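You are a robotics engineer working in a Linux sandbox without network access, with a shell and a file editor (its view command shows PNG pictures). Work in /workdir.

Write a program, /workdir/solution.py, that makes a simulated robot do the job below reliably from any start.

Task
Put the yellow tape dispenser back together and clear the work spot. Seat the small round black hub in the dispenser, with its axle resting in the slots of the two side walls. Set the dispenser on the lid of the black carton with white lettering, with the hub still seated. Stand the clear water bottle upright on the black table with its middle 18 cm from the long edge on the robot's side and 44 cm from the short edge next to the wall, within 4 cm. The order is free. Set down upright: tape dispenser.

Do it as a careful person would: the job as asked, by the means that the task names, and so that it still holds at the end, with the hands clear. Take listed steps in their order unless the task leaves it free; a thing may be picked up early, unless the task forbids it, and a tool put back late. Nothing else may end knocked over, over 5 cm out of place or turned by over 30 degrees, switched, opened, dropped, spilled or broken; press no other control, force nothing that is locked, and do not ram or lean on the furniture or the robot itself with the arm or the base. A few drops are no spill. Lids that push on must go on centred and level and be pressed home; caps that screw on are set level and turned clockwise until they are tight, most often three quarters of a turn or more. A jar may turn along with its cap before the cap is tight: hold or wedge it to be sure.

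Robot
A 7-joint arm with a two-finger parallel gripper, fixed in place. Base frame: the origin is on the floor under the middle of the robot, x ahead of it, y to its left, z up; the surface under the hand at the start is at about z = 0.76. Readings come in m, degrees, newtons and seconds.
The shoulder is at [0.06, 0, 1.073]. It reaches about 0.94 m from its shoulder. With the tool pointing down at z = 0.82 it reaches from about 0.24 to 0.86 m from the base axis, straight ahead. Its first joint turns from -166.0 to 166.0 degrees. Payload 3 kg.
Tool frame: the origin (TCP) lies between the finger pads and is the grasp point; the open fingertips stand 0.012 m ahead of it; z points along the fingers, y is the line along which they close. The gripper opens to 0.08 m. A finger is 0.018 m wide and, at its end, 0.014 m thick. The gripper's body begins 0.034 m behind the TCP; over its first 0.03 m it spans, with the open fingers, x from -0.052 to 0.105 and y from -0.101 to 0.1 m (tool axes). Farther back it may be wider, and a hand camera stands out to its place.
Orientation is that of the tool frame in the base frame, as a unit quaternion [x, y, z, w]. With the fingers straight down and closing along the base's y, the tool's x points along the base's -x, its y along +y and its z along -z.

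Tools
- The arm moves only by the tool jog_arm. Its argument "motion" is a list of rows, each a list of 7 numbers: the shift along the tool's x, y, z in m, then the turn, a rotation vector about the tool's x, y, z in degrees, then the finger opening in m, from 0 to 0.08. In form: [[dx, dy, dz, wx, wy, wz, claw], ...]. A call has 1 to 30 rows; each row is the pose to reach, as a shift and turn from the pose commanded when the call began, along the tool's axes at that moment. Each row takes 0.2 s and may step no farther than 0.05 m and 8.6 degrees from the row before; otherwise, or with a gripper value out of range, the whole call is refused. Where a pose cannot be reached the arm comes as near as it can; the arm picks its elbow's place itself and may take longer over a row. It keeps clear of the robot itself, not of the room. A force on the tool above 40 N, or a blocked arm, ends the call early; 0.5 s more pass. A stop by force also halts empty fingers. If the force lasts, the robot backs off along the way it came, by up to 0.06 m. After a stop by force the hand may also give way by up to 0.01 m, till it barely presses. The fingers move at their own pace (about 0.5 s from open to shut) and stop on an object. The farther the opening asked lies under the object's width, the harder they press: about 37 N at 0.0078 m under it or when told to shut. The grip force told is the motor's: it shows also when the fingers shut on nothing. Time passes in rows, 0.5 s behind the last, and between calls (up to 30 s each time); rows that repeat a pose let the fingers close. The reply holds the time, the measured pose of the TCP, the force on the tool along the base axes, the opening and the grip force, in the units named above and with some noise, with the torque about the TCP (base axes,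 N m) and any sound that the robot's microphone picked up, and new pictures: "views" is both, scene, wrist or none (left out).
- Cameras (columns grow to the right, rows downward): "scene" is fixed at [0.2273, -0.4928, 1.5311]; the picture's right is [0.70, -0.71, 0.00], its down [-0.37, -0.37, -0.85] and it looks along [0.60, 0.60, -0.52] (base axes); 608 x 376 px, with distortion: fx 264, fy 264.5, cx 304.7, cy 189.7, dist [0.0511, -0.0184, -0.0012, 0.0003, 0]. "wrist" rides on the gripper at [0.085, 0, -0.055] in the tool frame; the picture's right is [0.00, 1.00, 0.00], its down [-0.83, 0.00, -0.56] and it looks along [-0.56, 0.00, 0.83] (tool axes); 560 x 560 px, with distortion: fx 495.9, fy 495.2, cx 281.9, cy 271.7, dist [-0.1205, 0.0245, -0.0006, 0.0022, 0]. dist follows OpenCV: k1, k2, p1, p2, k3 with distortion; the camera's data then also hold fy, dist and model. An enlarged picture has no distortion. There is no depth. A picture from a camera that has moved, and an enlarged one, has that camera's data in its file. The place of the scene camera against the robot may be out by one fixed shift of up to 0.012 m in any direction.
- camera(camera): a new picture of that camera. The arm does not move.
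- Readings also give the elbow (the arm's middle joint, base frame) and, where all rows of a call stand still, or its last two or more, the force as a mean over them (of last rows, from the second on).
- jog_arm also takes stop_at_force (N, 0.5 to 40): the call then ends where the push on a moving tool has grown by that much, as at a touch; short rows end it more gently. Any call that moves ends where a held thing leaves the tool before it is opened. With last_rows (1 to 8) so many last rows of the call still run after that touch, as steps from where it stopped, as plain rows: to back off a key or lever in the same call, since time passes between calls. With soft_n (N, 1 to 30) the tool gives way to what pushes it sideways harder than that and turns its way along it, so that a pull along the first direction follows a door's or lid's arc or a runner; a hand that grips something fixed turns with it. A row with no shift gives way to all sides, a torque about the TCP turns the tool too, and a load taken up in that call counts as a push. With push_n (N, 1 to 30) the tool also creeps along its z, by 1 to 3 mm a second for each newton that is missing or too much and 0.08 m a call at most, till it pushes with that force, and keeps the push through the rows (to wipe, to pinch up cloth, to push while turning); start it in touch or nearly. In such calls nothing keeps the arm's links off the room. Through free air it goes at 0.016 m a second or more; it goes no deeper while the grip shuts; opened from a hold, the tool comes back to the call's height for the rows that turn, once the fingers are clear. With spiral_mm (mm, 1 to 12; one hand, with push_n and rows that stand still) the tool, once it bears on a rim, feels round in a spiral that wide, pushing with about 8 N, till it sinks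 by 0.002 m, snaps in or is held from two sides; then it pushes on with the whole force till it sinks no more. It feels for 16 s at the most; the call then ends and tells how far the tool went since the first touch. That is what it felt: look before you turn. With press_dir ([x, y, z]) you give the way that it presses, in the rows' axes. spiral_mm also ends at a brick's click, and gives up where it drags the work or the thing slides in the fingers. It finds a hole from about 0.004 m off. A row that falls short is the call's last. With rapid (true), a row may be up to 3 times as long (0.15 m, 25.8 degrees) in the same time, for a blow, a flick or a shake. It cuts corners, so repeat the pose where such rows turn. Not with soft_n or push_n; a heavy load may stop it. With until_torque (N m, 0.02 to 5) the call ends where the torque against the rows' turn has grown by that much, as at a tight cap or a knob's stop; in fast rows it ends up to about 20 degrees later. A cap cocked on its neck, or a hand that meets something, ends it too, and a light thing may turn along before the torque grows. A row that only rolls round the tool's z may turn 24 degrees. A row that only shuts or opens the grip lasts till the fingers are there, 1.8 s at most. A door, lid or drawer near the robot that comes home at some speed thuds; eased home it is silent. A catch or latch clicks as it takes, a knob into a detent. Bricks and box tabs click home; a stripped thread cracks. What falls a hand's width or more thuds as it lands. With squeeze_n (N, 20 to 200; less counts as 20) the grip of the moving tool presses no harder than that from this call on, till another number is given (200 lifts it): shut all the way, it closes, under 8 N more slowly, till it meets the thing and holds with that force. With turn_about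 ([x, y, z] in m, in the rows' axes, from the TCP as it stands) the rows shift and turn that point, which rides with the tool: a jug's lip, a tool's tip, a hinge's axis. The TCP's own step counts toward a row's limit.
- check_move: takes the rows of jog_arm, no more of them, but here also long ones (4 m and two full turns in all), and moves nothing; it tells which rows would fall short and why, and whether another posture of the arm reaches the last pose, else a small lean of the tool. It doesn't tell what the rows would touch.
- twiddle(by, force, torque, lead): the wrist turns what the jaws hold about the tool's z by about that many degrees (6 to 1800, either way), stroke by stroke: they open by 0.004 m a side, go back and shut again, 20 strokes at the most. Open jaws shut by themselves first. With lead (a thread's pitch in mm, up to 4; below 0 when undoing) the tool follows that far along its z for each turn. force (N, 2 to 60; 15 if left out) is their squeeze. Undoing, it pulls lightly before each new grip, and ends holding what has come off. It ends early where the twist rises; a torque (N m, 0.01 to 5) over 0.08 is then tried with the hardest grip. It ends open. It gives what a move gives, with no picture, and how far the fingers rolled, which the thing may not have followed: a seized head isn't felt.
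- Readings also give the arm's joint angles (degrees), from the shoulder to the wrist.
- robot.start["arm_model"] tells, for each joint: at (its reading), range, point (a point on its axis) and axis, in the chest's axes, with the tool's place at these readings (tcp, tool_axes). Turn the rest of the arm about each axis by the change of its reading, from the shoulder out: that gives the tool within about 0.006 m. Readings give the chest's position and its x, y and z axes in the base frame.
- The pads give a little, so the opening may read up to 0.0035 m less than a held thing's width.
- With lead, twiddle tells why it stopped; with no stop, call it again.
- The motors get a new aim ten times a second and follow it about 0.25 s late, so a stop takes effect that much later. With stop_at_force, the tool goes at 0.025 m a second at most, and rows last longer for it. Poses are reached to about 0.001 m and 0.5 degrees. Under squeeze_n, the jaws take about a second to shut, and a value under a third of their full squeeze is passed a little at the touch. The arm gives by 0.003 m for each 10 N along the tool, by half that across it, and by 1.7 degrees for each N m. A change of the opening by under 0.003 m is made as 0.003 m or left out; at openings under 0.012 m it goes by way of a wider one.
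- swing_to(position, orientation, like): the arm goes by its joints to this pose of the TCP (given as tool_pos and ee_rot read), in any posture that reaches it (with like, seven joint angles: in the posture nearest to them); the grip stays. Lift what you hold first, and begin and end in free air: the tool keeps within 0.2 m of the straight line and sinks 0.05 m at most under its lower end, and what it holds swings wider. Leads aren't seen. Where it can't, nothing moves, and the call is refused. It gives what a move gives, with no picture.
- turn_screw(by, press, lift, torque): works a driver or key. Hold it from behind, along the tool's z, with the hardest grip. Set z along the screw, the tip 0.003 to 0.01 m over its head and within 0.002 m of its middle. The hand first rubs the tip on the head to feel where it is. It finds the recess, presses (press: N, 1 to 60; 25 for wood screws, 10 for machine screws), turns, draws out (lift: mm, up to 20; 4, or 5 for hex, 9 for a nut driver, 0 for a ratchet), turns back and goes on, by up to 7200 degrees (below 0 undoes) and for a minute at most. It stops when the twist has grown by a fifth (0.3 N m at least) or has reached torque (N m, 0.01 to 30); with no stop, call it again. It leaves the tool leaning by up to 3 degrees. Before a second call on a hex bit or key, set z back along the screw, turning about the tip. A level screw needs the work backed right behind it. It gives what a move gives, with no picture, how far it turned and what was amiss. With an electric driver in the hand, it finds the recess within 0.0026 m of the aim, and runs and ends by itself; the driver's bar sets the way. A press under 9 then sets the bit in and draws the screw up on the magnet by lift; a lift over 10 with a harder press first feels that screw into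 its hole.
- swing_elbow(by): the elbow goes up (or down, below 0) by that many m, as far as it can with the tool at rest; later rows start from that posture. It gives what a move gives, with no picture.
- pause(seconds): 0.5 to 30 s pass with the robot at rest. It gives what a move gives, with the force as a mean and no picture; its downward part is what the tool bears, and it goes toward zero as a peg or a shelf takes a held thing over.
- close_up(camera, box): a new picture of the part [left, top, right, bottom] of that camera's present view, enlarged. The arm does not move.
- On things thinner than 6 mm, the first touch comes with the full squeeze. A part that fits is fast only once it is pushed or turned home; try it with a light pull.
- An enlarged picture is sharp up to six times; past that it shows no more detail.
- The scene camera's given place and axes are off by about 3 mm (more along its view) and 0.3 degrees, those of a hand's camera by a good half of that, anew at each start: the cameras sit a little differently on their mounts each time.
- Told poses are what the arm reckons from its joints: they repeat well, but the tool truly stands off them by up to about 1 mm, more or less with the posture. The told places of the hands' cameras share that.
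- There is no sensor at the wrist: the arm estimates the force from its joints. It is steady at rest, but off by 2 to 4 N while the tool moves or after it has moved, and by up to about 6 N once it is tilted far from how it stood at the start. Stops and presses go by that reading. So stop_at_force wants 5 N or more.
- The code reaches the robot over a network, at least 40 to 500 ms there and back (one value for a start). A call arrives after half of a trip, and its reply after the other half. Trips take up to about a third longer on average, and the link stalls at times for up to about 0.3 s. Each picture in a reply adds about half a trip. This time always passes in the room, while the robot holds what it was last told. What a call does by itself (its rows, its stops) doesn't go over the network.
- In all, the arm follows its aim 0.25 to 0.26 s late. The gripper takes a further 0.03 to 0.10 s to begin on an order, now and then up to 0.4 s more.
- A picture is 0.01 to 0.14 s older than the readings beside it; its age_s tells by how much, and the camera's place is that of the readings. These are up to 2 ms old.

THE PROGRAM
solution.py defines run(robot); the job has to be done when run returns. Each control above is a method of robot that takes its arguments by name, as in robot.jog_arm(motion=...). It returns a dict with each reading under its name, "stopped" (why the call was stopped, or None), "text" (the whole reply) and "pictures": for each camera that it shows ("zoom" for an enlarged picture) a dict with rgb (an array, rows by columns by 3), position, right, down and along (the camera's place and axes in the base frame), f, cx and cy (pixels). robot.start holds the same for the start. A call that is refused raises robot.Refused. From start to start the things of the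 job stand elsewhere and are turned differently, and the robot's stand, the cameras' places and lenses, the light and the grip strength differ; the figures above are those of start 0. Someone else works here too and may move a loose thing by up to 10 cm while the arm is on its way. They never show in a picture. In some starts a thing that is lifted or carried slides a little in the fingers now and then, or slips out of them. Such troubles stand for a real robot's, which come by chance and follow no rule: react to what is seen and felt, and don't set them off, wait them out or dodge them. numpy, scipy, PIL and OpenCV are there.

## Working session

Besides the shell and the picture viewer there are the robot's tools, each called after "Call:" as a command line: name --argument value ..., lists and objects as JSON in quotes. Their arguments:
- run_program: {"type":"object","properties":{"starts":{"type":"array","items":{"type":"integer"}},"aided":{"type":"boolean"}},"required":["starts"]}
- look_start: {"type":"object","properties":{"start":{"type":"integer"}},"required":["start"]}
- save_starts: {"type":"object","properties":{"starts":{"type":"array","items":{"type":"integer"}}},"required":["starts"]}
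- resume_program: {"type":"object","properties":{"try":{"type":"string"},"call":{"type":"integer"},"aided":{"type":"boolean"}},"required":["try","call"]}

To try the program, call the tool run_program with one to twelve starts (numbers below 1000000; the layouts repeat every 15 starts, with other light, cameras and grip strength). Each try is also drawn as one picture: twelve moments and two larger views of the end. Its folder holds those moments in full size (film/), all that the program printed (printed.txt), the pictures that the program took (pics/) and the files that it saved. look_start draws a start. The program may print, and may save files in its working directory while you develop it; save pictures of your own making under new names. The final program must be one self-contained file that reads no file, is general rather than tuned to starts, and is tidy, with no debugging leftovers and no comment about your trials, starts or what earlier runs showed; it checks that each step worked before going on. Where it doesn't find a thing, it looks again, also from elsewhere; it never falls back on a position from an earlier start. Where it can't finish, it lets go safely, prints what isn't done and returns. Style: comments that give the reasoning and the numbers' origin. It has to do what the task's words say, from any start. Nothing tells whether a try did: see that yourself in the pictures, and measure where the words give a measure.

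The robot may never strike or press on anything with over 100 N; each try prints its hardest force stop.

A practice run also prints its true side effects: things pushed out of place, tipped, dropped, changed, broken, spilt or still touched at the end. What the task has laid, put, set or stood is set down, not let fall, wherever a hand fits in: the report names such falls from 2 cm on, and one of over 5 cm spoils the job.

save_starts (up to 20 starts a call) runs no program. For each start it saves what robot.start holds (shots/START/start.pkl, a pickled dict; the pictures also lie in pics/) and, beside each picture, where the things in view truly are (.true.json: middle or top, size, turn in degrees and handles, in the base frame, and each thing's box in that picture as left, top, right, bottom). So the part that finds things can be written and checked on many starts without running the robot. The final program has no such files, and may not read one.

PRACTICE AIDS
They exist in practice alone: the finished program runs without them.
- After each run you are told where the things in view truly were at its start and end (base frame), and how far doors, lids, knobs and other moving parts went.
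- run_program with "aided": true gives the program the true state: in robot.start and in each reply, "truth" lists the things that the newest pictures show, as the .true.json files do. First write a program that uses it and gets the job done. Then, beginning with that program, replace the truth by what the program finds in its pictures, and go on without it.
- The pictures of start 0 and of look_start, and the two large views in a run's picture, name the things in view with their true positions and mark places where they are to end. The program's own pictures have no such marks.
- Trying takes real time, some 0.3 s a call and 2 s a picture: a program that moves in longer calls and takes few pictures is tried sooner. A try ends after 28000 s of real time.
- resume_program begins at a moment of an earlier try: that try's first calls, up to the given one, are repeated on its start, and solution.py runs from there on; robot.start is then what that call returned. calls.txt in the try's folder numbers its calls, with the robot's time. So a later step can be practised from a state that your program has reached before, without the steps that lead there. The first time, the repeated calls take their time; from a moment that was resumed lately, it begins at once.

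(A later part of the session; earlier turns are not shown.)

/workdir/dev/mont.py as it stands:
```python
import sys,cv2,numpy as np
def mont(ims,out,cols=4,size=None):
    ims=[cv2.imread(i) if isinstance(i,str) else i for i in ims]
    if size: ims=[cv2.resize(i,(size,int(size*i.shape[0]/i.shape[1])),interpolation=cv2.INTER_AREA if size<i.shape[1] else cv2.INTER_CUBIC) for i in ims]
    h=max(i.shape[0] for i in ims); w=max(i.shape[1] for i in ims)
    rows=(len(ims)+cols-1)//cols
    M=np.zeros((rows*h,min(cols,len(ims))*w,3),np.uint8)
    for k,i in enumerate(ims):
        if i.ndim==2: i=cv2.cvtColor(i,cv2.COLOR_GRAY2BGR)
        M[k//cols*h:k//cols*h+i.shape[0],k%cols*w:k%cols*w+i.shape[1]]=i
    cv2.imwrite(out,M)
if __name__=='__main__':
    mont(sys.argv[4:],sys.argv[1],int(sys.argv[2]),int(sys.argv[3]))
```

```bash
cd /workdir && sed -n '120,132p;155,163p' runs/022_start52/trace.txt | cut -c1-220; echo; sed -n '54,60p;262,268p' runs/022_start47/trace.txt | cut -c1-220; echo;  sed -n '90,146p' runs/022_start46/trace.txt | cut -c1-220; ls runs/022_start46/pics | head -80
```

```text
119 201.0 p[0.5973, -0.2204, 0.8619] r[0.952, -0.192, 0.236, 0.047] q[-22, 22, -1, 138, -4, -7, -176] gap 0.0776 0.0 F[-1.0, -1.2, 0.4] T[0.18, -0.19, 0.31]
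120 204.4 p[0.6145, -0.2282, 0.8268] r[0.952, -0.192, 0.236, 0.047] q[-22, 29, -1, 132, -5, -10, -175] gap 0.0776 0.1 F[-1.4, -1.4, 1.2] T[0.28, -0.14, 0.3]
121 205.6 p[0.6145, -0.2281, 0.8269] r[0.952, -0.192, 0.236, 0.047] q[-22, 29, -1, 132, -5, -10, -175] gap 0.0776 0.0 F[-1.4, -1.4, 1.1] T[0.27, -0.14, 0.31]
122 207.7 p[0.6145, -0.2277, 0.8269] r[0.952, -0.191, 0.236, 0.046] q[-22, 29, -1, 132, -5, -10, -175] gap 0.063 41.1 F[-1.2, -1.0, 1.4] T[0.16, 0.02, 0.25]
123 208.8 p[0.6144, -0.2278, 0.8269] r[0.952, -0.191, 0.236, 0.047] q[-22, 29, -2, 132, -4, -10, -175] gap 0.063 40.8 F[-3.4, -3.3, 2.4] T[0.59, -0.06, 0.26]
124 210.1 p[0.6149, -0.2278, 0.8565] r[0.952, -0.191, 0.236, 0.047] q[-22, 25, -1, 134, -6, -6, -175] gap 0.063 40.4 F[-1.3, -2.6, -10.1] T[0.29, -0.36, 0.08]
125 216.8 p[0.6811, 0.1951, 1.1511] r[0.963, -0.099, 0.247, -0.037] q[-3, 2, 22, 113, -14, 37, -141] gap 0.0616 36.2 F[-0.6, -2.1, -7.8] T[0.27, -0.1, 0.13]
126 220.2 p[0.7344, 0.5267, 1.1477] r[0.965, -0.025, 0.242, -0.101] q[29, 51, 24, 43, -32, 62, -128] gap 0.06 39.0 F[-3.6, -3.4, -4.3] T[0.14, -0.4, -0.02]
127 221.4 p[0.7339, 0.5262, 1.14] r[0.965, -0.024, 0.24, -0.099] q[29, 50, 24, 45, -32, 60, -128] gap 0.0 31.3 F[-0.7, -1.4, 0.7] T[0.14, -0.08, 0.11]
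128 223.7 p[0.7338, 0.5263, 1.1402] r[0.965, -0.024, 0.24, -0.099] q[29, 50, 24, 45, -32, 60, -128] gap 0.024 0.2 F[-0.8, -1.2, 0.6] T[0.13, -0.09, 0.11]
129 225.1 p[0.7201, 0.5209, 1.1658] r[0.965, -0.024, 0.24, -0.099] q[28, 45, 24, 50, -31, 61, -127] gap 0.024 0.0 F[-1.3, -1.0, 1.0] T[0.18, -0.25, 0.0]
130 226.2 p[0.6965, 0.5117, 1.2089] r[0.965, -0.025, 0.24, -0.099] q[26, 39, 25, 55, -30, 63, -127] gap 0.024 0.0 F[-0.6, -1.3, -2.0] T[0.11, -0.31, 0.08]
131 229.5 p[0.6663, 0.4156, 1.1182] r[-0.485, 0.874, -0.02, -0.033] q[35, 44, 0, 46, -2, 95, -23] gap 0.024 0.0 F[0.3, -1.8, -0.3] T[0.38, 0.24, 0.11]
154 262.3 p[0.7731, 0.412, 0.9901] r[0.676, -0.673, -0.212, -0.211] q[17, 52, 12, 59, 26, 58, -78] gap 0.08 0.2 F[1.0, -0.5, 1.5] T[-0.12, -0.14, 0.18]
155 263.5 p[0.7731, 0.4119, 0.9901] r[0.676, -0.673, -0.212, -0.211] q[17, 52, 12, 59, 26, 58, -78] gap 0.08 0.0 F[1.0, -0.5, 1.5] T[-0.11, -0.13, 0.18]
156 267.3 p[0.7727, 0.4119, 0.9897] r[0.676, -0.673, -0.212, -0.211] q[17, 52, 12, 60, 26, 57, -78] gap 0.0304 20.4 F[1.0, 0.7, 1.4] T[-0.14, 0.02, 0.1]
157 268.5 p[0.7726, 0.4119, 0.9897] r[0.676, -0.673, -0.212, -0.211] q[17, 52, 12, 60, 26, 57, -78] gap 0.0304 20.1 F[1.0, 0.7, 1.4] T[-0.14, 0.03, 0.1]
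158 269.8 p[0.7722, 0.4121, 1.0208] r[0.676, -0.674, -0.211, -0.212] q[17, 50, 12, 58, 26, 60, -77] gap 0.0304 0.0 F[1.2, 0.6, -0.5] T[0.06, 0.16, -0.15]
159 270.9 p[0.773, 0.4118, 1.0217] r[0.676, -0.674, -0.211, -0.212] q[17, 50, 12, 57, 26, 60, -76] gap 0.0 10.6 F[1.8, -0.1, -0.2] T[0.13, 0.19, 0.14]
160 273.1 p[0.773, 0.4118, 1.0213] r[0.676, -0.673, -0.212, -0.211] q[17, 50, 12, 57, 26, 60, -76] gap 0.024 0.0 F[1.9, -0.1, -0.3] T[0.14, 0.2, 0.14]
161 274.8 p[0.7729, 0.395, 1.0459] r[0.676, -0.673, -0.212, -0.211] q[16, 48, 12, 59, 26, 62, -77] gap 0.024 0.1 F[0.6, -1.5, -1.2] T[0.29, 0.04, 0.1]
162 276.0 p[0.7732, 0.3663, 1.0874] r[0.676, -0.673, -0.212, -0.211] q[13, 44, 12, 59, 26, 66, -77] gap 0.024 0.0 F[0.9, 0.2, 0.3] T[0.01, -0.01, -0.05]

53 81.0 p[0.8963, -0.05, 0.8341] r[0.729, 0.648, 0.134, 0.175] q[-1, 61, -4, 67, -2, 27, 96] gap 0.0177 1.5 F[2.4, -0.4, 2.5] T[-0.05, 0.26, -0.03]
54 83.0 p[0.8946, -0.0496, 0.8343] r[0.73, 0.65, 0.129, 0.168] q[-1, 61, -3, 67, -2, 28, 96] gap 0.0164 26.8 F[-0.7, 0.2, 4.5] T[-0.06, 0.57, -0.05]
55 84.0 p[0.8946, -0.0496, 0.8343] r[0.729, 0.651, 0.129, 0.168] q[-1, 61, -3, 67, -2, 28, 96] gap 0.0164 27.2 F[-0.6, 0.3, 4.6] T[-0.04, 0.58, -0.04]
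56 85.5 p[0.8949, -0.0489, 0.8621] r[0.729, 0.649, 0.131, 0.174] q[0, 58, -4, 69, -2, 29, 96] gap 0.0 21.0 F[-0.9, -0.3, -0.2] T[-0.1, 0.02, 0.16]
57 87.5 p[0.8947, -0.0489, 0.8618] r[0.729, 0.649, 0.131, 0.174] q[0, 58, -4, 69, -2, 29, 96] gap 0.0239 0.0 F[0.4, 0.1, -0.8] T[-0.19, 0.27, 0.07]
58 88.9 p[0.8825, -0.0461, 0.8888] r[0.729, 0.649, 0.131, 0.174] q[0, 52, -4, 75, -2, 28, 96] gap 0.0239 0.0 F[0.6, 0.0, -0.4] T[-0.19, 0.07, 0.08]
59 90.0 p[0.8606, -0.0422, 0.9337] r[0.729, 0.649, 0.131, 0.174] q[1, 44, -5, 83, -2, 29, 96] gap 0.0239 0.0 F[0.4, 0.6, -0.6] T[-0.18, 0.17, -0.01]
261 391.5 p[0.7213, 0.263, 0.9901] r[0.757, -0.58, -0.239, -0.182] q[6, 35, 11, 85, 32, 65, -105] gap 0.08 0.0 F[-0.5, 0.9, 0.8] T[-0.05, -0.13, -0.1]
262 394.9 p[0.7213, 0.263, 0.9901] r[0.757, -0.58, -0.239, -0.182] q[6, 35, 11, 85, 32, 65, -105] gap 0.031 15.8 F[-0.6, 0.8, 0.7] T[-0.05, -0.13, -0.1]
263 395.9 p[0.7213, 0.263, 0.9901] r[0.757, -0.58, -0.239, -0.182] q[6, 35, 11, 85, 32, 65, -105] gap 0.031 16.0 F[-0.6, 0.8, 0.6] T[-0.04, -0.13, -0.1]
264 397.2 p[0.7211, 0.2629, 1.0197] r[0.756, -0.581, -0.242, -0.181] q[5, 33, 11, 83, 32, 68, -103] gap 0.0161 0.0 F[0.1, 1.4, -0.6] T[-0.07, 0.19, -0.15]
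265 399.6 p[0.7214, 0.2628, 1.0201] r[0.756, -0.581, -0.241, -0.181] q[5, 33, 11, 83, 32, 68, -103] gap 0.0397 0.1 F[0.2, 0.1, 1.3] T[-0.04, 0.13, -0.1]
266 401.0 p[0.7258, 0.246, 1.0443] r[0.756, -0.581, -0.241, -0.181] q[4, 32, 11, 81, 31, 72, -103] gap 0.0397 0.0 F[-0.1, 1.9, -1.0] T[-0.33, 0.14, -0.26]
267 402.2 p[0.7338, 0.2184, 1.0851] r[0.756, -0.581, -0.241, -0.181] q[2, 32, 10, 76, 30, 78, -102] gap 0.0397 0.0 F[0.0, 1.3, -0.2] T[-0.14, -0.02, -0.3]

89 148.4 p[0.5158, -0.4564, 0.9667] r[-0.452, 0.849, 0.129, 0.242] q[-59, 29, 7, 95, 28, 70, -121] gap 0.0737 20.7 F[-0.8, -0.1, 0.6] T[-0.11, -0.02, -0.05]
90 149.2 p[0.5156, -0.457, 0.9671] r[-0.452, 0.849, 0.129, 0.242] q[-59, 29, 7, 94, 28, 70, -122] gap 0.0737 21.2 F[-0.7, 0.4, 0.6] T[-0.18, -0.08, -0.06]
91 151.2 p[0.583, -0.3579, 0.9237] r[-0.452, 0.849, 0.129, 0.242] q[-52, 28, 11, 104, 32, 57, -117] gap 0.0737 21.0 F[-1.2, 1.5, 0.4] T[-0.34, -0.18, -0.1]
92 152.0 p[0.583, -0.3577, 0.9235] r[-0.452, 0.849, 0.129, 0.242] q[-52, 28, 11, 104, 32, 57, -117] gap 0.0737 20.6 F[-0.7, 1.4, 0.4] T[-0.35, -0.15, -0.06]
93 153.2 p[0.5841, -0.359, 0.8934] r[-0.452, 0.849, 0.129, 0.242] q[-52, 31, 11, 104, 32, 55, -119] gap 0.0737 20.9 F[-1.6, -0.3, 1.1] T[-0.11, -0.04, -0.25]
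94 154.3 p[0.5839, -0.359, 0.8933] r[-0.452, 0.849, 0.129, 0.242] q[-51, 31, 11, 104, 32, 55, -119] gap 0.0737 21.0 F[-1.5, -0.4, 0.7] T[-0.08, -0.04, -0.25]
95 155.1 p[0.5839, -0.359, 0.8934] r[-0.452, 0.849, 0.129, 0.242] q[-51, 31, 11, 104, 32, 55, -119] gap 0.0737 21.2 F[-1.5, -0.3, 0.7] T[-0.09, -0.04, -0.25]
96 156.2 p[0.5839, -0.359, 0.8933] r[-0.452, 0.849, 0.129, 0.242] q[-51, 31, 11, 104, 32, 55, -119] gap 0.0737 20.7 F[-1.4, -0.3, 0.7] T[-0.08, -0.04, -0.25]
97 157.0 p[0.5828, -0.3599, 0.8933] r[-0.452, 0.849, 0.129, 0.242] q[-52, 31, 11, 104, 32, 55, -119] gap 0.0737 21.3 F[-0.7, -0.2, 0.3] T[0.0, 0.05, -0.2]
98 158.2 p[0.5828, -0.3599, 0.8933] r[-0.452, 0.849, 0.129, 0.242] q[-52, 31, 11, 104, 32, 55, -119] gap 0.0737 20.6 F[-0.7, -0.3, 0.3] T[0.01, 0.05, -0.2]
99 159.0 p[0.5841, -0.3592, 0.8931] r[-0.452, 0.849, 0.129, 0.242] q[-51, 31, 11, 104, 32, 55, -119] gap 0.0737 21.1 F[-0.7, -0.1, 0.6] T[-0.12, 0.02, -0.12]
100 162.8 p[0.583, -0.3593, 0.8528] r[-0.452, 0.849, 0.129, 0.242] q[-51, 35, 11, 104, 33, 51, -121] gap 0.0737 21.2 F[0.1, -0.2, 1.1] T[-0.17, 0.06, 0.05]
101 163.9 p[0.583, -0.3593, 0.8528] r[-0.452, 0.849, 0.129, 0.242] q[-51, 35, 11, 104, 33, 51, -121] gap 0.0737 21.0 F[0.1, -0.5, 0.6] T[-0.15, 0.05, 0.05]
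102 165.0 p[0.583, -0.3593, 0.8528] r[-0.452, 0.849, 0.129, 0.242] q[-51, 35, 11, 104, 33, 51, -121] gap 0.0737 21.5 F[-0.4, 0.7, 0.9] T[-0.21, 0.05, 0.04]
103 166.2 p[0.5831, -0.3593, 0.8528] r[-0.452, 0.849, 0.13, 0.242] q[-51, 35, 11, 104, 33, 51, -121] gap 0.0737 20.8 F[-3.0, 1.6, 1.2] T[-0.19, 0.07, 0.01]
104 166.9 p[0.5846, -0.3596, 0.8581] r[-0.453, 0.85, 0.127, 0.239] q[-51, 35, 11, 104, 32, 51, -120] gap 0.0737 21.0 F[-1.3, -0.1, 0.1] T[-0.07, -0.1, -0.29]
105 167.8 p[0.5816, -0.3578, 0.8598] r[-0.453, 0.848, 0.127, 0.245] q[-52, 34, 12, 104, 33, 51, -121] gap 0.0737 20.9 F[0.2, -0.8, 0.0] T[0.07, 0.0, -0.1]
106 168.9 p[0.5814, -0.3579, 0.8596] r[-0.453, 0.848, 0.127, 0.245] q[-52, 34, 12, 104, 33, 51, -121] gap 0.0737 21.3 F[0.1, -0.8, -0.1] T[0.05, -0.01, -0.09]
107 169.7 p[0.5816, -0.358, 0.8585] r[-0.453, 0.85, 0.127, 0.239] q[-51, 34, 11, 104, 32, 51, -120] gap 0.0737 20.8 F[-0.1, 0.2, -0.4] T[-0.02, -0.03, -0.06]
108 171.0 p[0.5817, -0.3579, 0.8586] r[-0.453, 0.85, 0.127, 0.239] q[-51, 34, 11, 104, 32, 51, -120] gap 0.0737 21.4 F[-0.2, 0.3, -0.4] T[-0.02, -0.04, -0.06]
109 172.6 p[0.5825, -0.3594, 0.853] r[-0.45, 0.851, 0.126, 0.24] q[-51, 35, 11, 104, 33, 51, -121] gap 0.0737 21.2 F[1.7, -1.1, 2.0] T[-0.13, 0.01, 0.01]
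110 173.7 p[0.5824, -0.3592, 0.8534] r[-0.45, 0.851, 0.126, 0.24] q[-51, 35, 11, 104, 33, 51, -121] gap 0.0737 20.9 F[2.5, -2.1, 1.1] T[-0.11, 0.01, 0.01]
111 175.0 p[0.5824, -0.3592, 0.8531] r[-0.45, 0.85, 0.128, 0.24] q[-51, 35, 11, 104, 33, 51, -121] gap 0.0737 21.5 F[2.8, -0.1, 2.8] T[-0.02, 0.11, 0.03]
112 176.2 p[0.5822, -0.3589, 0.8537] r[-0.451, 0.849, 0.129, 0.243] q[-52, 35, 12, 104, 33, 51, -121] gap 0.0737 20.8 F[3.5, -2.6, 3.3] T[-0.06, 0.13, 0.0]
113 177.1 p[0.5811, -0.3577, 0.8589] r[-0.45, 0.85, 0.13, 0.242] q[-52, 34, 12, 104, 33, 52, -120] gap 0.0737 21.6 F[-0.1, -1.1, 0.5] T[0.04, 0.09, -0.06]
114 177.9 p[0.5858, -0.3604, 0.8603] r[-0.455, 0.848, 0.128, 0.238] q[-51, 35, 11, 103, 32, 52, -120] gap 0.0737 20.8 F[-0.9, 0.3, -0.4] T[-0.19, -0.02, -0.08]
115 179.1 p[0.5856, -0.3605, 0.8601] r[-0.453, 0.849, 0.128, 0.239] q[-51, 35, 11, 103, 32, 52, -120] gap 0.0737 21.1 F[-0.7, 0.4, -0.7] T[-0.18, 0.01, -0.09]
116 179.9 p[0.5856, -0.3605, 0.8601] r[-0.453, 0.849, 0.128, 0.239] q[-51, 35, 11, 103, 32, 52, -120] gap 0.0737 20.9 F[-0.7, 0.4, -0.6] T[-0.19, 0.01, -0.1]
117 181.0 p[0.5856, -0.3605, 0.8601] r[-0.453, 0.849, 0.128, 0.239] q[-51, 35, 11, 103, 32, 52, -120] gap 0.0737 21.0 F[-0.7, 0.4, -0.7] T[-0.19, 0.01, -0.11]
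118 181.8 p[0.5856, -0.3607, 0.8588] r[-0.449, 0.85, 0.13, 0.242] q[-51, 35, 11, 103, 33, 52, -120] gap 0.0737 20.7 F[-0.8, 0.3, 1.9] T[-0.23, 0.12, -0.06]
119 182.9 p[0.5855, -0.3607, 0.8589] r[-0.449, 0.85, 0.13, 0.242] q[-51, 35, 11, 103, 33, 52, -120] gap 0.0737 21.2 F[-0.9, 0.4, 2.0] T[-0.25, 0.11, -0.07]
120 183.7 p[0.5845, -0.3603, 0.8598] r[-0.453, 0.847, 0.128, 0.245] q[-52, 35, 12, 104, 33, 52, -121] gap 0.0737 21.1 F[0.4, -0.1, 0.1] T[-0.12, 0.13, -0.08]
121 185.0 p[0.5854, -0.3603, 0.8566] r[-0.453, 0.848, 0.127, 0.245] q[-52, 35, 12, 103, 33, 51, -121] gap 0.0737 20.9 F[0.6, -0.6, 1.5] T[-0.07, 0.14, -0.06]
122 186.2 p[0.5853, -0.3603, 0.8565] r[-0.453, 0.848, 0.127, 0.245] q[-52, 35, 12, 103, 33, 51, -121] gap 0.0737 21.4 F[0.4, -0.3, 1.6] T[-0.08, 0.13, -0.06]
123 187.3 p[0.585, -0.3603, 0.8562] r[-0.453, 0.849, 0.128, 0.242] q[-51, 35, 12, 103, 32, 51, -121] gap 0.0737 21.1 F[0.2, 0.1, 1.6] T[-0.05, 0.04, -0.09]
124 188.4 p[0.5851, -0.3602, 0.8562] r[-0.453, 0.849, 0.128, 0.242] q[-51, 35, 12, 103, 32, 51, -121] gap 0.0737 21.0 F[0.8, 0.1, 1.2] T[-0.05, 0.04, -0.08]
125 189.2 p[0.5847, -0.361, 0.8617] r[-0.452, 0.849, 0.128, 0.243] q[-52, 35, 12, 103, 32, 52, -120] gap 0.0737 20.4 F[1.3, 0.5, 1.1] T[-0.07, 0.1, -0.12]
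126 190.1 p[0.5853, -0.361, 0.8628] r[-0.453, 0.85, 0.129, 0.237] q[-51, 35, 11, 103, 32, 52, -120] gap 0.0737 20.8 F[1.2, 2.3, 0.7] T[0.0, -0.02, -0.14]
127 191.2 p[0.5854, -0.3613, 0.8627] r[-0.452, 0.85, 0.13, 0.239] q[-51, 35, 11, 103, 32, 52, -120] gap 0.0737 21.7 F[1.8, 2.8, 1.1] T[-0.01, 0.0, -0.16]
128 192.0 p[0.5849, -0.3611, 0.8617] r[-0.452, 0.849, 0.128, 0.243] q[-52, 35, 12, 103, 33, 52, -120] gap 0.0737 20.8 F[1.6, 3.0, 2.0] T[-0.15, -0.06, -0.17]
129 193.1 p[0.5849, -0.3611, 0.8617] r[-0.452, 0.848, 0.128, 0.243] q[-52, 35, 12, 103, 33, 52, -120] gap 0.0737 20.9 F[1.5, 3.3, 1.8] T[-0.12, -0.07, -0.17]
130 193.9 p[0.5849, -0.362, 0.862] r[-0.452, 0.85, 0.128, 0.238] q[-51, 35, 11, 103, 32, 52, -120] gap 0.0737 21.2 F[0.6, 2.2, 0.2] T[0.01, -0.13, -0.18]
131 195.0 p[0.5849, -0.362, 0.862] r[-0.452, 0.85, 0.128, 0.238] q[-51, 35, 11, 103, 32, 52, -120] gap 0.0737 20.5 F[0.5, 2.3, 0.2] T[0.0, -0.13, -0.17]
132 196.5 p[0.5846, -0.3622, 0.8564] r[-0.45, 0.85, 0.129, 0.24] q[-51, 35, 11, 103, 32, 52, -120] gap 0.0737 21.2 F[0.0, 2.6, 1.6] T[-0.03, -0.11, -0.1]
133 197.7 p[0.5846, -0.3622, 0.8564] r[-0.45, 0.85, 0.129, 0.24] q[-51, 35, 11, 103, 32, 52, -120] gap 0.0737 20.9 F[0.3, 2.6, 1.6] T[-0.03, -0.09, -0.09]
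134 198.9 p[0.5846, -0.3623, 0.8565] r[-0.45, 0.85, 0.129, 0.24] q[-51, 35, 11, 103, 32, 52, -120] gap 0.0737 21.0 F[-0.4, 3.2, 2.3] T[-0.08, -0.11, -0.14]
135 200.0 p[0.5846, -0.3623, 0.8565] r[-0.45, 0.85, 0.129, 0.24] q[-51, 35, 11, 103, 32, 52, -120] gap 0.0737 20.7 F[-0.5, 3.1, 2.1] T[-0.1, -0.13, -0.16]
136 200.8 p[0.5841, -0.3622, 0.8616] r[-0.454, 0.848, 0.127, 0.243] q[-52, 35, 12, 103, 32, 52, -121] gap 0.0737 21.3 F[0.3, 0.9, 0.8] T[0.01, -0.09, -0.15]
137 201.7 p[0.5858, -0.3605, 0.8633] r[-0.453, 0.849, 0.129, 0.24] q[-51, 35, 11, 103, 32, 52, -120] gap 0.0737 20.8 F[-0.1, 0.0, 0.0] T[-0.07, -0.04, -0.06]
138 202.8 p[0.586, -0.36, 0.8632] r[-0.453, 0.849, 0.129, 0.24] q[-51, 35, 11, 103, 32, 52, -120] gap 0.0737 21.5 F[-0.2, 0.0, 0.1] T[-0.08, -0.04, -0.07]
139 203.6 p[0.5863, -0.3591, 0.8621] r[-0.45, 0.851, 0.128, 0.24] q[-51, 35, 12, 103, 32, 52, -120] gap 0.0737 20.6 F[-0.5, -0.8, 0.2] T[0.06, -0.1, -0.06]
140 204.7 p[0.5863, -0.3592, 0.8623] r[-0.45, 0.851, 0.128, 0.24] q[-51, 35, 12, 103, 32, 52, -120] gap 0.0737 21.5 F[-0.6, -0.8, 0.1] T[0.06, -0.09, -0.07]
141 206.9 p[0.586, -0.3591, 0.8471] r[-0.452, 0.849, 0.127, 0.241] q[-51, 36, 12, 103, 33, 50, -121] gap 0.0737 20.9 F[-2.9, 2.4, 3.6] T[-0.24, 0.11, -0.28]
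142 208.1 p[0.5859, -0.3591, 0.8468] r[-0.452, 0.849, 0.127, 0.241] q[-51, 36, 12, 103, 33, 50, -121] gap 0.0737 21.3 F[-1.8, 2.1, 2.5] T[-0.24, 0.1, -0.26]
143 209.1 p[0.5859, -0.3589, 0.8464] r[-0.451, 0.85, 0.127, 0.241] q[-51, 36, 12, 103, 33, 50, -121] gap 0.0737 21.1 F[-3.5, 1.9, 3.3] T[-0.08, 0.14, -0.15]
144 210.2 p[0.5859, -0.3589, 0.8464] r[-0.451, 0.85, 0.127, 0.241] q[-51, 36, 12, 103, 33, 50, -121] gap 0.0737 21.1 F[-3.5, 1.9, 3.5] T[-0.1, 0.14, -0.14]
145 211.0 p[0.5868, -0.3596, 0.8519] r[-0.452, 0.849, 0.126, 0.241] q[-51, 36, 12, 103, 32, 51, -120] gap 0.0737 21.3 F[0.3, 0.7, 0.9] T[-0.1, 0.01, -0.15]
000_scene.json
000_scene.png
000_wrist.json
000_wrist.png
002_wrist.json
002_wrist.png
004_wrist.json
004_wrist.png
007_wrist.json
007_wrist.png
009_wrist.json
009_wrist.png
012_wrist.json
012_wrist.png
017_wrist.json
017_wrist.png
020_wrist.json
020_wrist.png
023_wrist.json
023_wrist.png
025_wrist.json
025_wrist.png
028_wrist.json
028_wrist.png
030_wrist.json
030_wrist.png
033_wrist.json
033_wrist.png
035_wrist.json
035_wrist.png
038_wrist.json
038_wrist.png
042_wrist.json
042_wrist.png
044_wrist.json
044_wrist.png
051_wrist.json
051_wrist.png
053_wrist.json
053_wrist.png
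083_wrist.json
083_wrist.png
085_wrist.json
085_wrist.png
091_wrist.json
091_wrist.png
093_wrist.json
093_wrist.png
112_wrist.json
112_wrist.png
114_wrist.json
114_wrist.png
177_wrist.json
177_wrist.png
179_wrist.json
179_wrist.png
```

View /workdir/runs/022_start46/film.png

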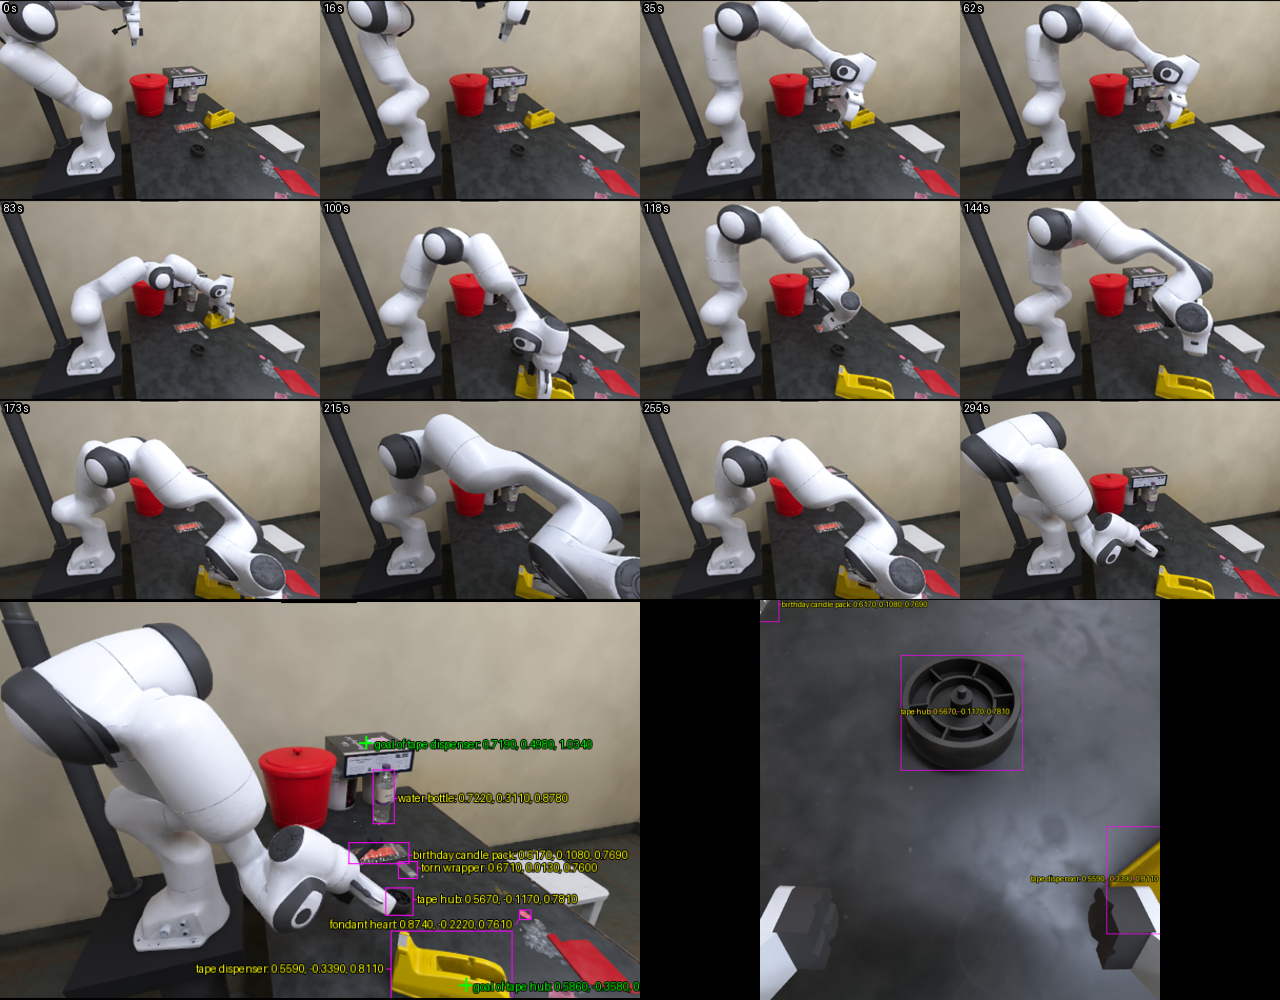

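```bash
cd /workdir && for d in runs/016_* runs/022_*; do echo "== $d"; awk '/> seat_hub/{p=1} p&&/hub_in_hand|aim_at|feel|stopped|refit Disp/{print} /hub_is_seated|SETBACK/{if(p){print; exit}}' $d/log.txt | sed 's/the force on the tool changed by as much as was asked; the commanded pose now lies on the r*o*//' | cut -c1-150 | tail -n +2 | head -14; tail -1 $d/log.txt; done
```

```text
== runs/016_start31
[ 134.4 #87]   feel True  | q[  11   28  -13  135 -109   43  -33] gap 0.0797 F[ 0.8  0.9 -1.8] z 0.7863
[ 145.6 #94]   hub_in_hand [-0.4 -0.7  8.1] az90.6 zt122.0@1   shares[0.96, 0.96, 0.96]
[ 145.6 #94]   refit Dispenser [ 543.  -327.3  760.2] az146.5 zt0.0@-98 shares[0.91]
[ 148.3 #96]   hub_in_hand [-0.3 -0.8  8.1] az90.6 zt122.0@1   shares[0.98, 0.98, 0.98]
[ 148.3 #96]   refit Dispenser [ 543.5 -327.6  760.2] az146.3 zt0.0@-96 shares[0.99]
[ 148.3 #96]   aim_at_slots [ 567.7 -349.5  839.6] az-122.9 zt148.0@57 | true [0.544, -0.327, 0.811] -124.0 0  shares[0.93]
[ 160.8 #104]    stopped: stopped in row 25:  [-1.7, -2.1, 1.3] 0.0738
[ 161.9 #105]   feel True  | q[ -51   34   11  107   34   50 -124] gap 0.0738 F[-1.7 -2.2  0.8] z 0.8408
[ 174.7 #113]   hub_is_seated True | true [0.571, -0.346, 0.833] -34.0 90  shares[0.84, 0.94]
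[ 277.7 #176] end mount [-0.35 -0.55 -1.57] [-0.19  0.17 -0.19] goal [0.4  0.15 0.76]
== runs/016_start32
[ 130.1 #87]   hub_in_hand [-1.9 -0.4  6. ] az90.3 zt121.7@0   shares[0.97, 0.97, 0.97]
[ 130.1 #87]   refit Dispenser [ 462.  -362.9  760. ] az137.9 zt0.0@-48 shares[0.93]
[ 132.8 #89]   hub_in_hand [-1.7 -0.5  5.6] az90.2 zt121.9@0   shares[0.96, 0.96, 0.96]
[ 132.8 #89]   refit Dispenser [ 462.1 -362.8  760. ] az137.7 zt0.0@-72 shares[0.99]
[ 132.8 #89]   aim_at_slots [ 483.5 -388.3  836.4] az-131.9 zt148.1@48 | true [0.462, -0.363, 0.811] -132.0 0  shares[0.94]
[ 144.6 #97]    stopped: stopped in row 24:  [-0.8, 0.9, 1.3] 0.0736
[ 145.7 #98]   feel True  | q[ -59   29   10  117   38   46 -128] gap 0.0736 F[-0.4  1.1  1. ] z 0.8392
[ 158.2 #106]   hub_is_seated True | true [0.486, -0.386, 0.833] -43.0 90  shares[0.86, 0.91]
[ 261.1 #171] end mount [ 2.29 -0.8  -3.88] [-0.15  0.08 -0.07] goal [0.4   0.106 0.76 ]
== runs/016_start33
[ 143.5 #93]   hub_in_hand [-2.   0.3  5.3] az89.7 zt121.2@-0   shares[0.98, 0.98, 0.98]
[ 143.5 #93]   refit Dispenser [ 134.3 -533.9  760.2] az97.7 zt0.0@168 shares[0.92]
[ 146.3 #95]   hub_in_hand [-2.1  0.6  5.1] az89.6 zt121.2@-0   shares[0.98, 0.98, 0.81]
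[ 146.3 #95]   refit Dispenser [ 134.2 -533.8  760.2] az97.6 zt0.0@173 shares[1.0]
[ 146.3 #95]   aim_at_slots [ 134.4 -568.2  835.9] az-172.7 zt148.8@7 | true [0.134, -0.535, 0.811] -172.0 0  shares[0.94]
[ 158.4 #103]    stopped: stopped in row 24:  [1.2, 1.5, 0.7] 0.0741
[ 159.5 #104]   feel True  | q[ -99   28   11  118   39   45 -127] gap 0.0741 F[ 2.1 -0.4  0.4] z 0.8394
[ 172.5 #112]   hub_is_seated True | true [0.137, -0.568, 0.833] -83.0 90  shares[0.85, 0.91]
[ 418.1 #258] end mount [-0.48  0.76  0.18] [-0.09  0.02 -0.06] goal [ 0.42731568 -0.13937828  0.76      ]
== runs/016_start34
[  56.2 #34] end mount [0. 0. 0.] [0. 0. 0.] goal [0.448 0.202 0.76 ]
== runs/016_start35
[ 130.2 #69]   hub_in_hand [-0.7 -0.1  5.4] az89.8 zt121.7@-0   shares[0.97, 0.97, 0.97]
[ 130.2 #69]   refit Dispenser [875.8  22.9 760.6] az-106.1 zt0.0@81 shares[0.84]
[ 133.7 #71]   hub_in_hand [-0.5  0.1  6.7] az90.0 zt119.8@-0   shares[0.97, 0.97, 0.97]
[ 133.7 #71]   refit Dispenser [875.7  22.5 760.6] az-105.4 zt0.0@78 shares[0.99]
[ 133.7 #71]   aim_at_slots [880.7  55.9 838.8] az164.4 zt150.2@-16 | true [0.876, 0.024, 0.811] -16.0 0  shares[0.89]
[ 149.3 #79]    stopped: stopped in row 25:  [-1.0, 0.7, 1.4] 0.0736
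[ 150.8 #80]   feel True  | q[  8  57  -5  75 -17  21  36] gap 0.0736 F[ 0.5  1.2 -0.2] z 0.8403
[ 164.0 #88]   hub_is_seated True | true [0.883, 0.056, 0.833] -105.0 90  shares[0.82, 0.98]
[ 177.0 #95] end mount [ 1.36  0.77 -0.96] [-0.17  0.07 -0.19] goal [0.40179142 0.25520121 0.76      ]
== runs/016_start36
[  92.6 #58] end mount [ 0.1  -1.22  2.16] [-0.02  0.02 -0.01] goal [0.4   0.105 0.76 ]
== runs/022_start45
[  89.9 #57]   hub_in_hand [-1.4  0.7  5.1] az89.6 zt121.7@-1   shares[0.97, 0.97, 0.96]
[  89.9 #57]   refit Dispenser [794.4 -93.4 759.8] az80.7 zt0.0@-103 shares[0.86]
[  92.8 #59]   hub_in_hand [-1.1  0.6  5.2] az89.7 zt121.7@-0   shares[0.99, 0.98, 0.98]
[  92.8 #59]   refit Dispenser [795.  -93.6 759.8] az80.7 zt0.0@-105 shares[1.0]
[  92.8 #59]   aim_at_slots [ 785.2 -126.3  836.4] az170.5 zt148.3@-10 | true [0.795, -0.095, 0.811] 171.0 0  shares[0.9]
[ 104.9 #67]    stopped: stopped in row 20:  [1.8, -2.7, 1.4] 0.0741
[ 106.0 #68]   feel True  | q[-10  43   0 104   1   2  -1] gap 0.0741 F[ 3.7 -3.2  2.1] z 0.8402
[ 117.0 #76]   hub_is_seated True | true [0.787, -0.127, 0.833] -100.0 90  shares[0.84, 0.92]
[ 228.7 #142] end mount [-0.95  0.49  1.65] [0.03 0.03 0.11] goal [0.4   0.205 0.76 ]
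== runs/022_start46
[ 149.2 #90]   hub_in_hand [-0.7  1.   6.1] az90.0 zt121.7@-0   shares[0.96, 0.97, 0.97]
[ 149.2 #90]   refit Dispenser [ 557.3 -337.   759.8] az146.0 zt0.0@16 shares[0.92]
[ 152.0 #92]   hub_in_hand [-0.8  1.   6.2] az89.9 zt121.7@-0   shares[0.98, 0.98, 0.98]
[ 152.0 #92]   refit Dispenser [ 557.9 -336.1  759.8] az146.0 zt0.0@12 shares[0.99]
[ 152.0 #92]   aim_at_slots [ 583.6 -359.4  837.4] az-124.0 zt148.3@56 | true [0.558, -0.337, 0.811] -124.0 0  shares[0.94]
[ 162.8 #100]    stopped: stopped in row 16:  [0.1, -0.2, 1.1] 0.0737
[ 165.0 #102]    stopped: stopped in row 2:  [-0.4, 0.7, 0.9] 0.0737
[ 166.2 #103]   feel True  | q[ -51   35   11  104   33   51 -121] gap 0.0737 F[-3.   1.6  1.2] z 0.8528
[ 172.6 #109]    stopped: stopped in row 5:  [1.7, -1.1, 2.0] 0.0737
[ 175.0 #111]    stopped: stopped in row 3:  [2.8, -0.1, 2.8] 0.0737
[ 176.2 #112]   feel True  | q[ -52   35   12  104   33   51 -121] gap 0.0737 F[ 3.5 -2.6  3.3] z 0.8537
[ 185.0 #121]    stopped: stopped in row 3:  [0.6, -0.6, 1.5] 0.0737
[ 187.3 #123]    stopped: stopped in row 3:  [0.2, 0.1, 1.6] 0.0737
[ 188.4 #124]   feel True  | q[ -51   35   12  103   32   51 -121] gap 0.0737 F[0.8 0.1 1.2] z 0.8562
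[ 293.7 #210] end mount [-0.64  0.18 -1.61] [0.08 0.37 0.08] goal [0.4   0.156 0.76 ]
== runs/022_start47
[ 296.6 #202]   hub_in_hand [-2.1 -0.8  5.5] az90.0 zt121.9@-0   shares[0.98, 0.98, 0.98]
[ 296.6 #202]   refit Dispenser [ 533.9 -372.2  760.1] az142.7 zt0.0@21 shares[0.92]
[ 299.2 #204]   hub_in_hand [-2.2 -0.5  5.3] az89.9 zt122.0@-0   shares[0.97, 0.97, 0.97]
[ 299.2 #204]   refit Dispenser [ 534.2 -371.8  760.1] az142.7 zt0.0@23 shares[1.0]
[ 299.2 #204]   aim_at_slots [ 557.2 -395.8  836. ] az-127.4 zt148.0@53 | true [0.534, -0.371, 0.811] -128.0 0  shares[0.93]
[ 306.2 #207]    stopped: stopped in row 21:  [0.6, 1.6, 0.1] 0.0738
[ 307.3 #208]   feel True  | q[ -55   37   11  103   33   50 -122] gap 0.0738 F[0.8 0.9 0. ] z 0.8404
[ 319.5 #217]   hub_is_seated True | true [0.559, -0.393, 0.833] -38.0 90  shares[0.84, 0.91]
[ 447.2 #296] end mount [ 1.03 -0.65 -1.15] [ 0.01  0.29 -0.06] goal [0.404 0.105 0.76 ]
== runs/022_start48
[ 174.5 #95]   hub_in_hand [-0.2 -0.2 10.1] az89.9 zt120.1@-0   shares[0.97, 0.97, 0.97]
[ 174.5 #95]   refit Dispenser [ 182.8 -587.2  760.5] az102.3 zt0.0@-148 shares[0.92]
[ 177.8 #97]   hub_in_hand [-0.3 -0.3 10.2] az89.7 zt120.1@-0   shares[0.97, 0.96, 0.96]
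[ 177.8 #97]   refit Dispenser [ 183.5 -587.9  760.5] az102.2 zt0.0@-149 shares[0.99]
[ 177.8 #97]   aim_at_slots [ 184.3 -621.   842.2] az-167.9 zt149.9@12 | true [0.183, -0.588, 0.811] -168.0 0  shares[0.94]
[ 184.7 #100]    stopped: stopped in row 17:  [0.2, 0.6, 3.5] 0.0734
[ 187.4 #102]    stopped: stopped in row 3:  [0.5, 1.1, 4.1] 0.0734
[ 188.7 #103]   feel True  | q[ -95   34   11  104   32   50 -120] gap 0.0734 F[0.4 0.7 3.4] z 0.8573
[ 199.4 #112]    stopped: stopped in row 5:  [1.4, -1.0, 2.8] 0.0734
[ 202.4 #114]    stopped: stopped in row 4:  [0.2, -4.4, 2.1] 0.0734
[ 205.5 #116]    stopped: stopped in row 5:  [0.4, -2.5, 0.9] 0.0734
[ 208.8 #118]    stopped: stopped in row 5:  [2.1, -5.3, 0.8] 0.0734
[ 210.1 #119]   feel True  | q[ -94   36   11  105   32   49 -121] gap 0.0734 F[ 1.5 -5.8  0.7] z 0.8432
[ 224.6 #127]   hub_is_seated True | true [0.187, -0.619, 0.833] -78.0 90  shares[0.86, 0.94]
[ 400.6 #220] end mount [ 0.17 -1.81 -0.9 ] [-0.33  0.32 -0.42] goal [ 0.42802526 -0.13867365  0.76      ]
== runs/022_start49
[ 140.3 #87]   hub_in_hand [-1.5  1.   5.7] az90.0 zt122.3@-0   shares[0.97, 0.97, 0.97]
[ 140.3 #87]   refit Dispenser [ 579.8 -301.2  760. ] az150.1 zt0.0@103 shares[0.93]
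[ 143.1 #89]   hub_in_hand [-1.9  1.1  5.8] az90.0 zt122.4@-0   shares[0.98, 0.99, 0.95]
[ 143.1 #89]   refit Dispenser [ 579.8 -300.3  760. ] az150.0 zt0.0@109 shares[1.0]
[ 143.1 #89]   aim_at_slots [ 607.3 -322.2  836.4] az-119.9 zt147.6@60 | true [0.58, -0.301, 0.811] -120.0 0  shares[0.94]
[ 153.9 #96]    stopped: stopped in row 20:  [1.4, 0.0, 2.6] 0.0739
[ 155.1 #97]   feel True  | q[ -47   37   12  103   33   50 -122] gap 0.0739 F[ 2.7 -0.3  2.7] z 0.8396
[ 168.0 #105]   hub_is_seated True | true [0.608, -0.319, 0.833] -30.0 90  shares[0.85, 0.95]
[ 276.4 #169] end mount [-3.89  1.04  1.02] [ 0.02 -0.13  0.08] goal [0.44940628 0.19986745 0.76      ]
== runs/022_start50
[ 159.4 #95]   hub_in_hand [-0.9 -0.6  4.7] az90.3 zt121.4@0   shares[0.95, 0.83, 0.94]
[ 159.4 #95]   refit Dispenser [ 617.1 -226.   760.1] az158.2 zt0.0@-20 shares[0.92]
[ 162.4 #97]   hub_in_hand [-0.4 -0.5  4.9] az90.1 zt121.5@0   shares[0.96, 0.96, 0.84]
[ 162.4 #97]   refit Dispenser [ 617.  -225.9  760. ] az158.1 zt0.0@-25 shares[0.97]
[ 162.4 #97]   aim_at_slots [ 646.5 -240.8  836.5] az-111.8 zt148.5@68 | true [0.617, -0.225, 0.811] -112.0 0  shares[0.93]
[ 173.8 #105]    stopped: stopped in row 16:  [-0.2, -0.3, 1.7] 0.074
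[ 176.2 #107]    stopped: stopped in row 3:  [-0.3, -0.5, 1.9] 0.074
[ 177.3 #108]   feel True  | q[ -39   35   12  104   32   50 -121] gap 0.074 F[-0.7 -0.5  1. ] z 0.8517
[ 187.0 #117]    stopped: stopped in row 5:  [2.6, -0.3, 1.9] 0.074
[ 189.6 #119]    stopped: stopped in row 4:  [2.0, -2.4, 0.8] 0.074
[ 190.7 #120]   feel True  | q[ -39   35   12  104   32   51 -120] gap 0.074 F[ 4.5 -2.4  2.8] z 0.8531
[ 197.2 #126]    stopped: stopped in row 4:  [-0.6, -0.2, 0.8] 0.074
[ 199.6 #128]    stopped: stopped in row 3:  [-0.7, 0.1, 1.2] 0.074
[ 200.8 #129]   feel True  | q[ -40   35   12  104   32   51 -120] gap 0.074 F[-0.4  0.   0.6] z 0.8550
[ 350.3 #220] end mount [-0.39  0.8  -4.  ] [-0.16  0.07 -0.17] goal [0.40174255 0.24820138 0.76      ]
== runs/022_start51
[ 164.6 #94]   hub_in_hand [-1.6 -0.3  7.1] az90.1 zt118.7@0   shares[0.98, 0.98, 0.98]
[ 164.6 #94]   refit Dispenser [ 531.2 -369.4  760.1] az142.0 zt0.0@-39 shares[0.91]
[ 167.7 #96]   hub_in_hand [-1.6 -0.   6.9] az90.2 zt118.8@0   shares[0.97, 0.97, 0.97]
[ 167.7 #96]   refit Dispenser [ 530.7 -369.1  760. ] az141.9 zt0.0@-44 shares[0.97]
[ 167.7 #96]   aim_at_slots [ 554.6 -393.4  837.7] az-127.8 zt151.2@52 | true [0.533, -0.367, 0.811] -127.0 0  shares[0.92]
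[ 180.6 #104]    stopped: stopped in row 20:  [3.8, 1.1, 0.9] 0.0737
[ 181.9 #105]   feel True  | q[ -54   36   11  105   31   48 -120] gap 0.0737 F[3.  2.6 2.8] z 0.8397
[ 196.0 #113]   hub_is_seated True | true [0.558, -0.389, 0.833] -39.0 90  shares[0.85, 0.91]
[ 313.4 #175] end mount [ 0.71  0.01 -4.86] [ 0.1  -0.    0.03] goal [0.40070234 0.09920501 0.76      ]
== runs/022_start52
[ 139.4 #82]   feel True  | q[  25   33  -18  128 -106   37  -35] gap 0.08 F[-0.3 -1.9  0. ] z 0.7853
[ 151.2 #89]   hub_in_hand [-0.8 -0.3  6.3] az89.7 zt121.7@-0   shares[0.98, 0.98, 0.98]
[ 151.2 #89]   refit Dispenser [ 617.8 -229.1  760.2] az158.1 zt0.0@167 shares[0.93]
[ 154.1 #91]   hub_in_hand [-1.1 -0.2  6.3] az89.7 zt121.8@-0   shares[0.96, 0.96, 0.96]
[ 154.1 #91]   refit Dispenser [ 617.6 -228.6  760.1] az158.0 zt0.0@175 shares[1.0]
[ 154.1 #91]   aim_at_slots [ 647.  -245.1  837.3] az-112.2 zt148.2@68 | true [0.618, -0.228, 0.811] -112.0 0  shares[0.95]
[ 160.5 #94]    stopped: stopped in row 17:  [0.0, -0.5, 0.6] 0.0736
[ 163.8 #96]    stopped: stopped in row 7:  [0.5, 0.9, 1.3] 0.0736
[ 165.0 #97]   feel True  | q[ -38   37   10  103   34   50 -122] gap 0.0736 F[3.4 1.4 1.2] z 0.8407
[ 178.5 #105]   hub_is_seated True | true [0.648, -0.243, 0.833] -22.0 90  shares[0.85, 0.95]
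[ 323.4 #192] end mount [-0.81  0.07  1.33] [-0.04  0.07  0.08] goal [0.452 0.255 0.76 ]
```

```bash
cd /workdir && python3 dev/mont.py /tmp/m.png 2 560 runs/022_start46/pics/112_wrist.png runs/022_start46/pics/114_wrist.png && cat dev/lib.py && ls dev runs
```

```text
import glob,json,pickle,time,sys,os
for _f in sorted(glob.glob('/workdir/src/*.py')): exec(compile(open(_f).read(),_f,'exec'))
from mont import mont
CAM_AXES=np.c_[[0,1,0],[-0.8258,0,-0.564],[-0.564,0,0.8258]]
def load_png(png,gap=0.08,mount=np.zeros(6)):
    d=json.load(open(png[:-4]+'.json')); d={k:(np.array(v,float) if isinstance(v,list) else v) for k,v in d.items()}
    d['rgb']=cv2.imread(png)[...,::-1]; A=np.c_[d['right'],d['down'],d['along']]@CAM_AXES.T; A=Rotation.from_matrix(A).as_matrix()
    return Picture(d,Pose(d['position']-A@[0.085,0,-0.055],A),gap,mount)
def load_run(run): return [load_png(f) for f in sorted(glob.glob(f'{run}/pics/*_wrist.png'))]
def load_pkl(f,gap=0.08,mount=np.zeros(6)):
    d=pickle.load(open(f,'rb')); return Picture(d['pic'],Pose(d['p'],d['R']),gap,mount)
def draw(pic,model=None,pose=None,gain=1.0,reach=1.0):
    im=cv2.convertScaleAbs(pic.rgb[...,::-1],alpha=gain); im[pic.hidden>0]//=2
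    if pose is not None:
        P,N=outline(model,pose,pic); way,found,seen=pic.edges(model,P,N,reach*MM); ok=found&(abs(way)<1.3*(0.3*MM+pic.pixel_size(P)))
        for (u,v),o,f in zip(pic.pixels(P),ok,found): cv2.circle(im,(int(u+.5),int(v+.5)),1,(0,255,0) if o else (0,0,255) if f else (255,80,0),-1)
    return im
def show(p): return None if p is None else (np.round(p.at,4).tolist(),round(bearing(p.x),1),round(angle(p.z,Z),1))
dev:
base.py
build.sh
debug.py
ex1.py
ex2.py
fithub.py
fitmodel.py
geo.py
hull.py
kin.py
lib.py
mk.sh
mont.py
pk.py
plan.py
t.py
t2.py
t3.py
t4.py
t5.py
t6.py

runs:
002_start1
003_start0
004_start0
005_start0
006_start0
007_start0
008_start0
009_start0
010_start0
011_start2
012_start0
013_start15
013_start16
013_start17
013_start18
013_start19
013_start20
013_start21
013_start22
014_start30
015_start30
016_start31
016_start32
016_start33
016_start34
016_start35
016_start36
017_start36
018_start36
019_start36
020_start36
021_start36
022_start45
022_start46
022_start47
022_start48
022_start49
022_start50
022_start51
022_start52
```

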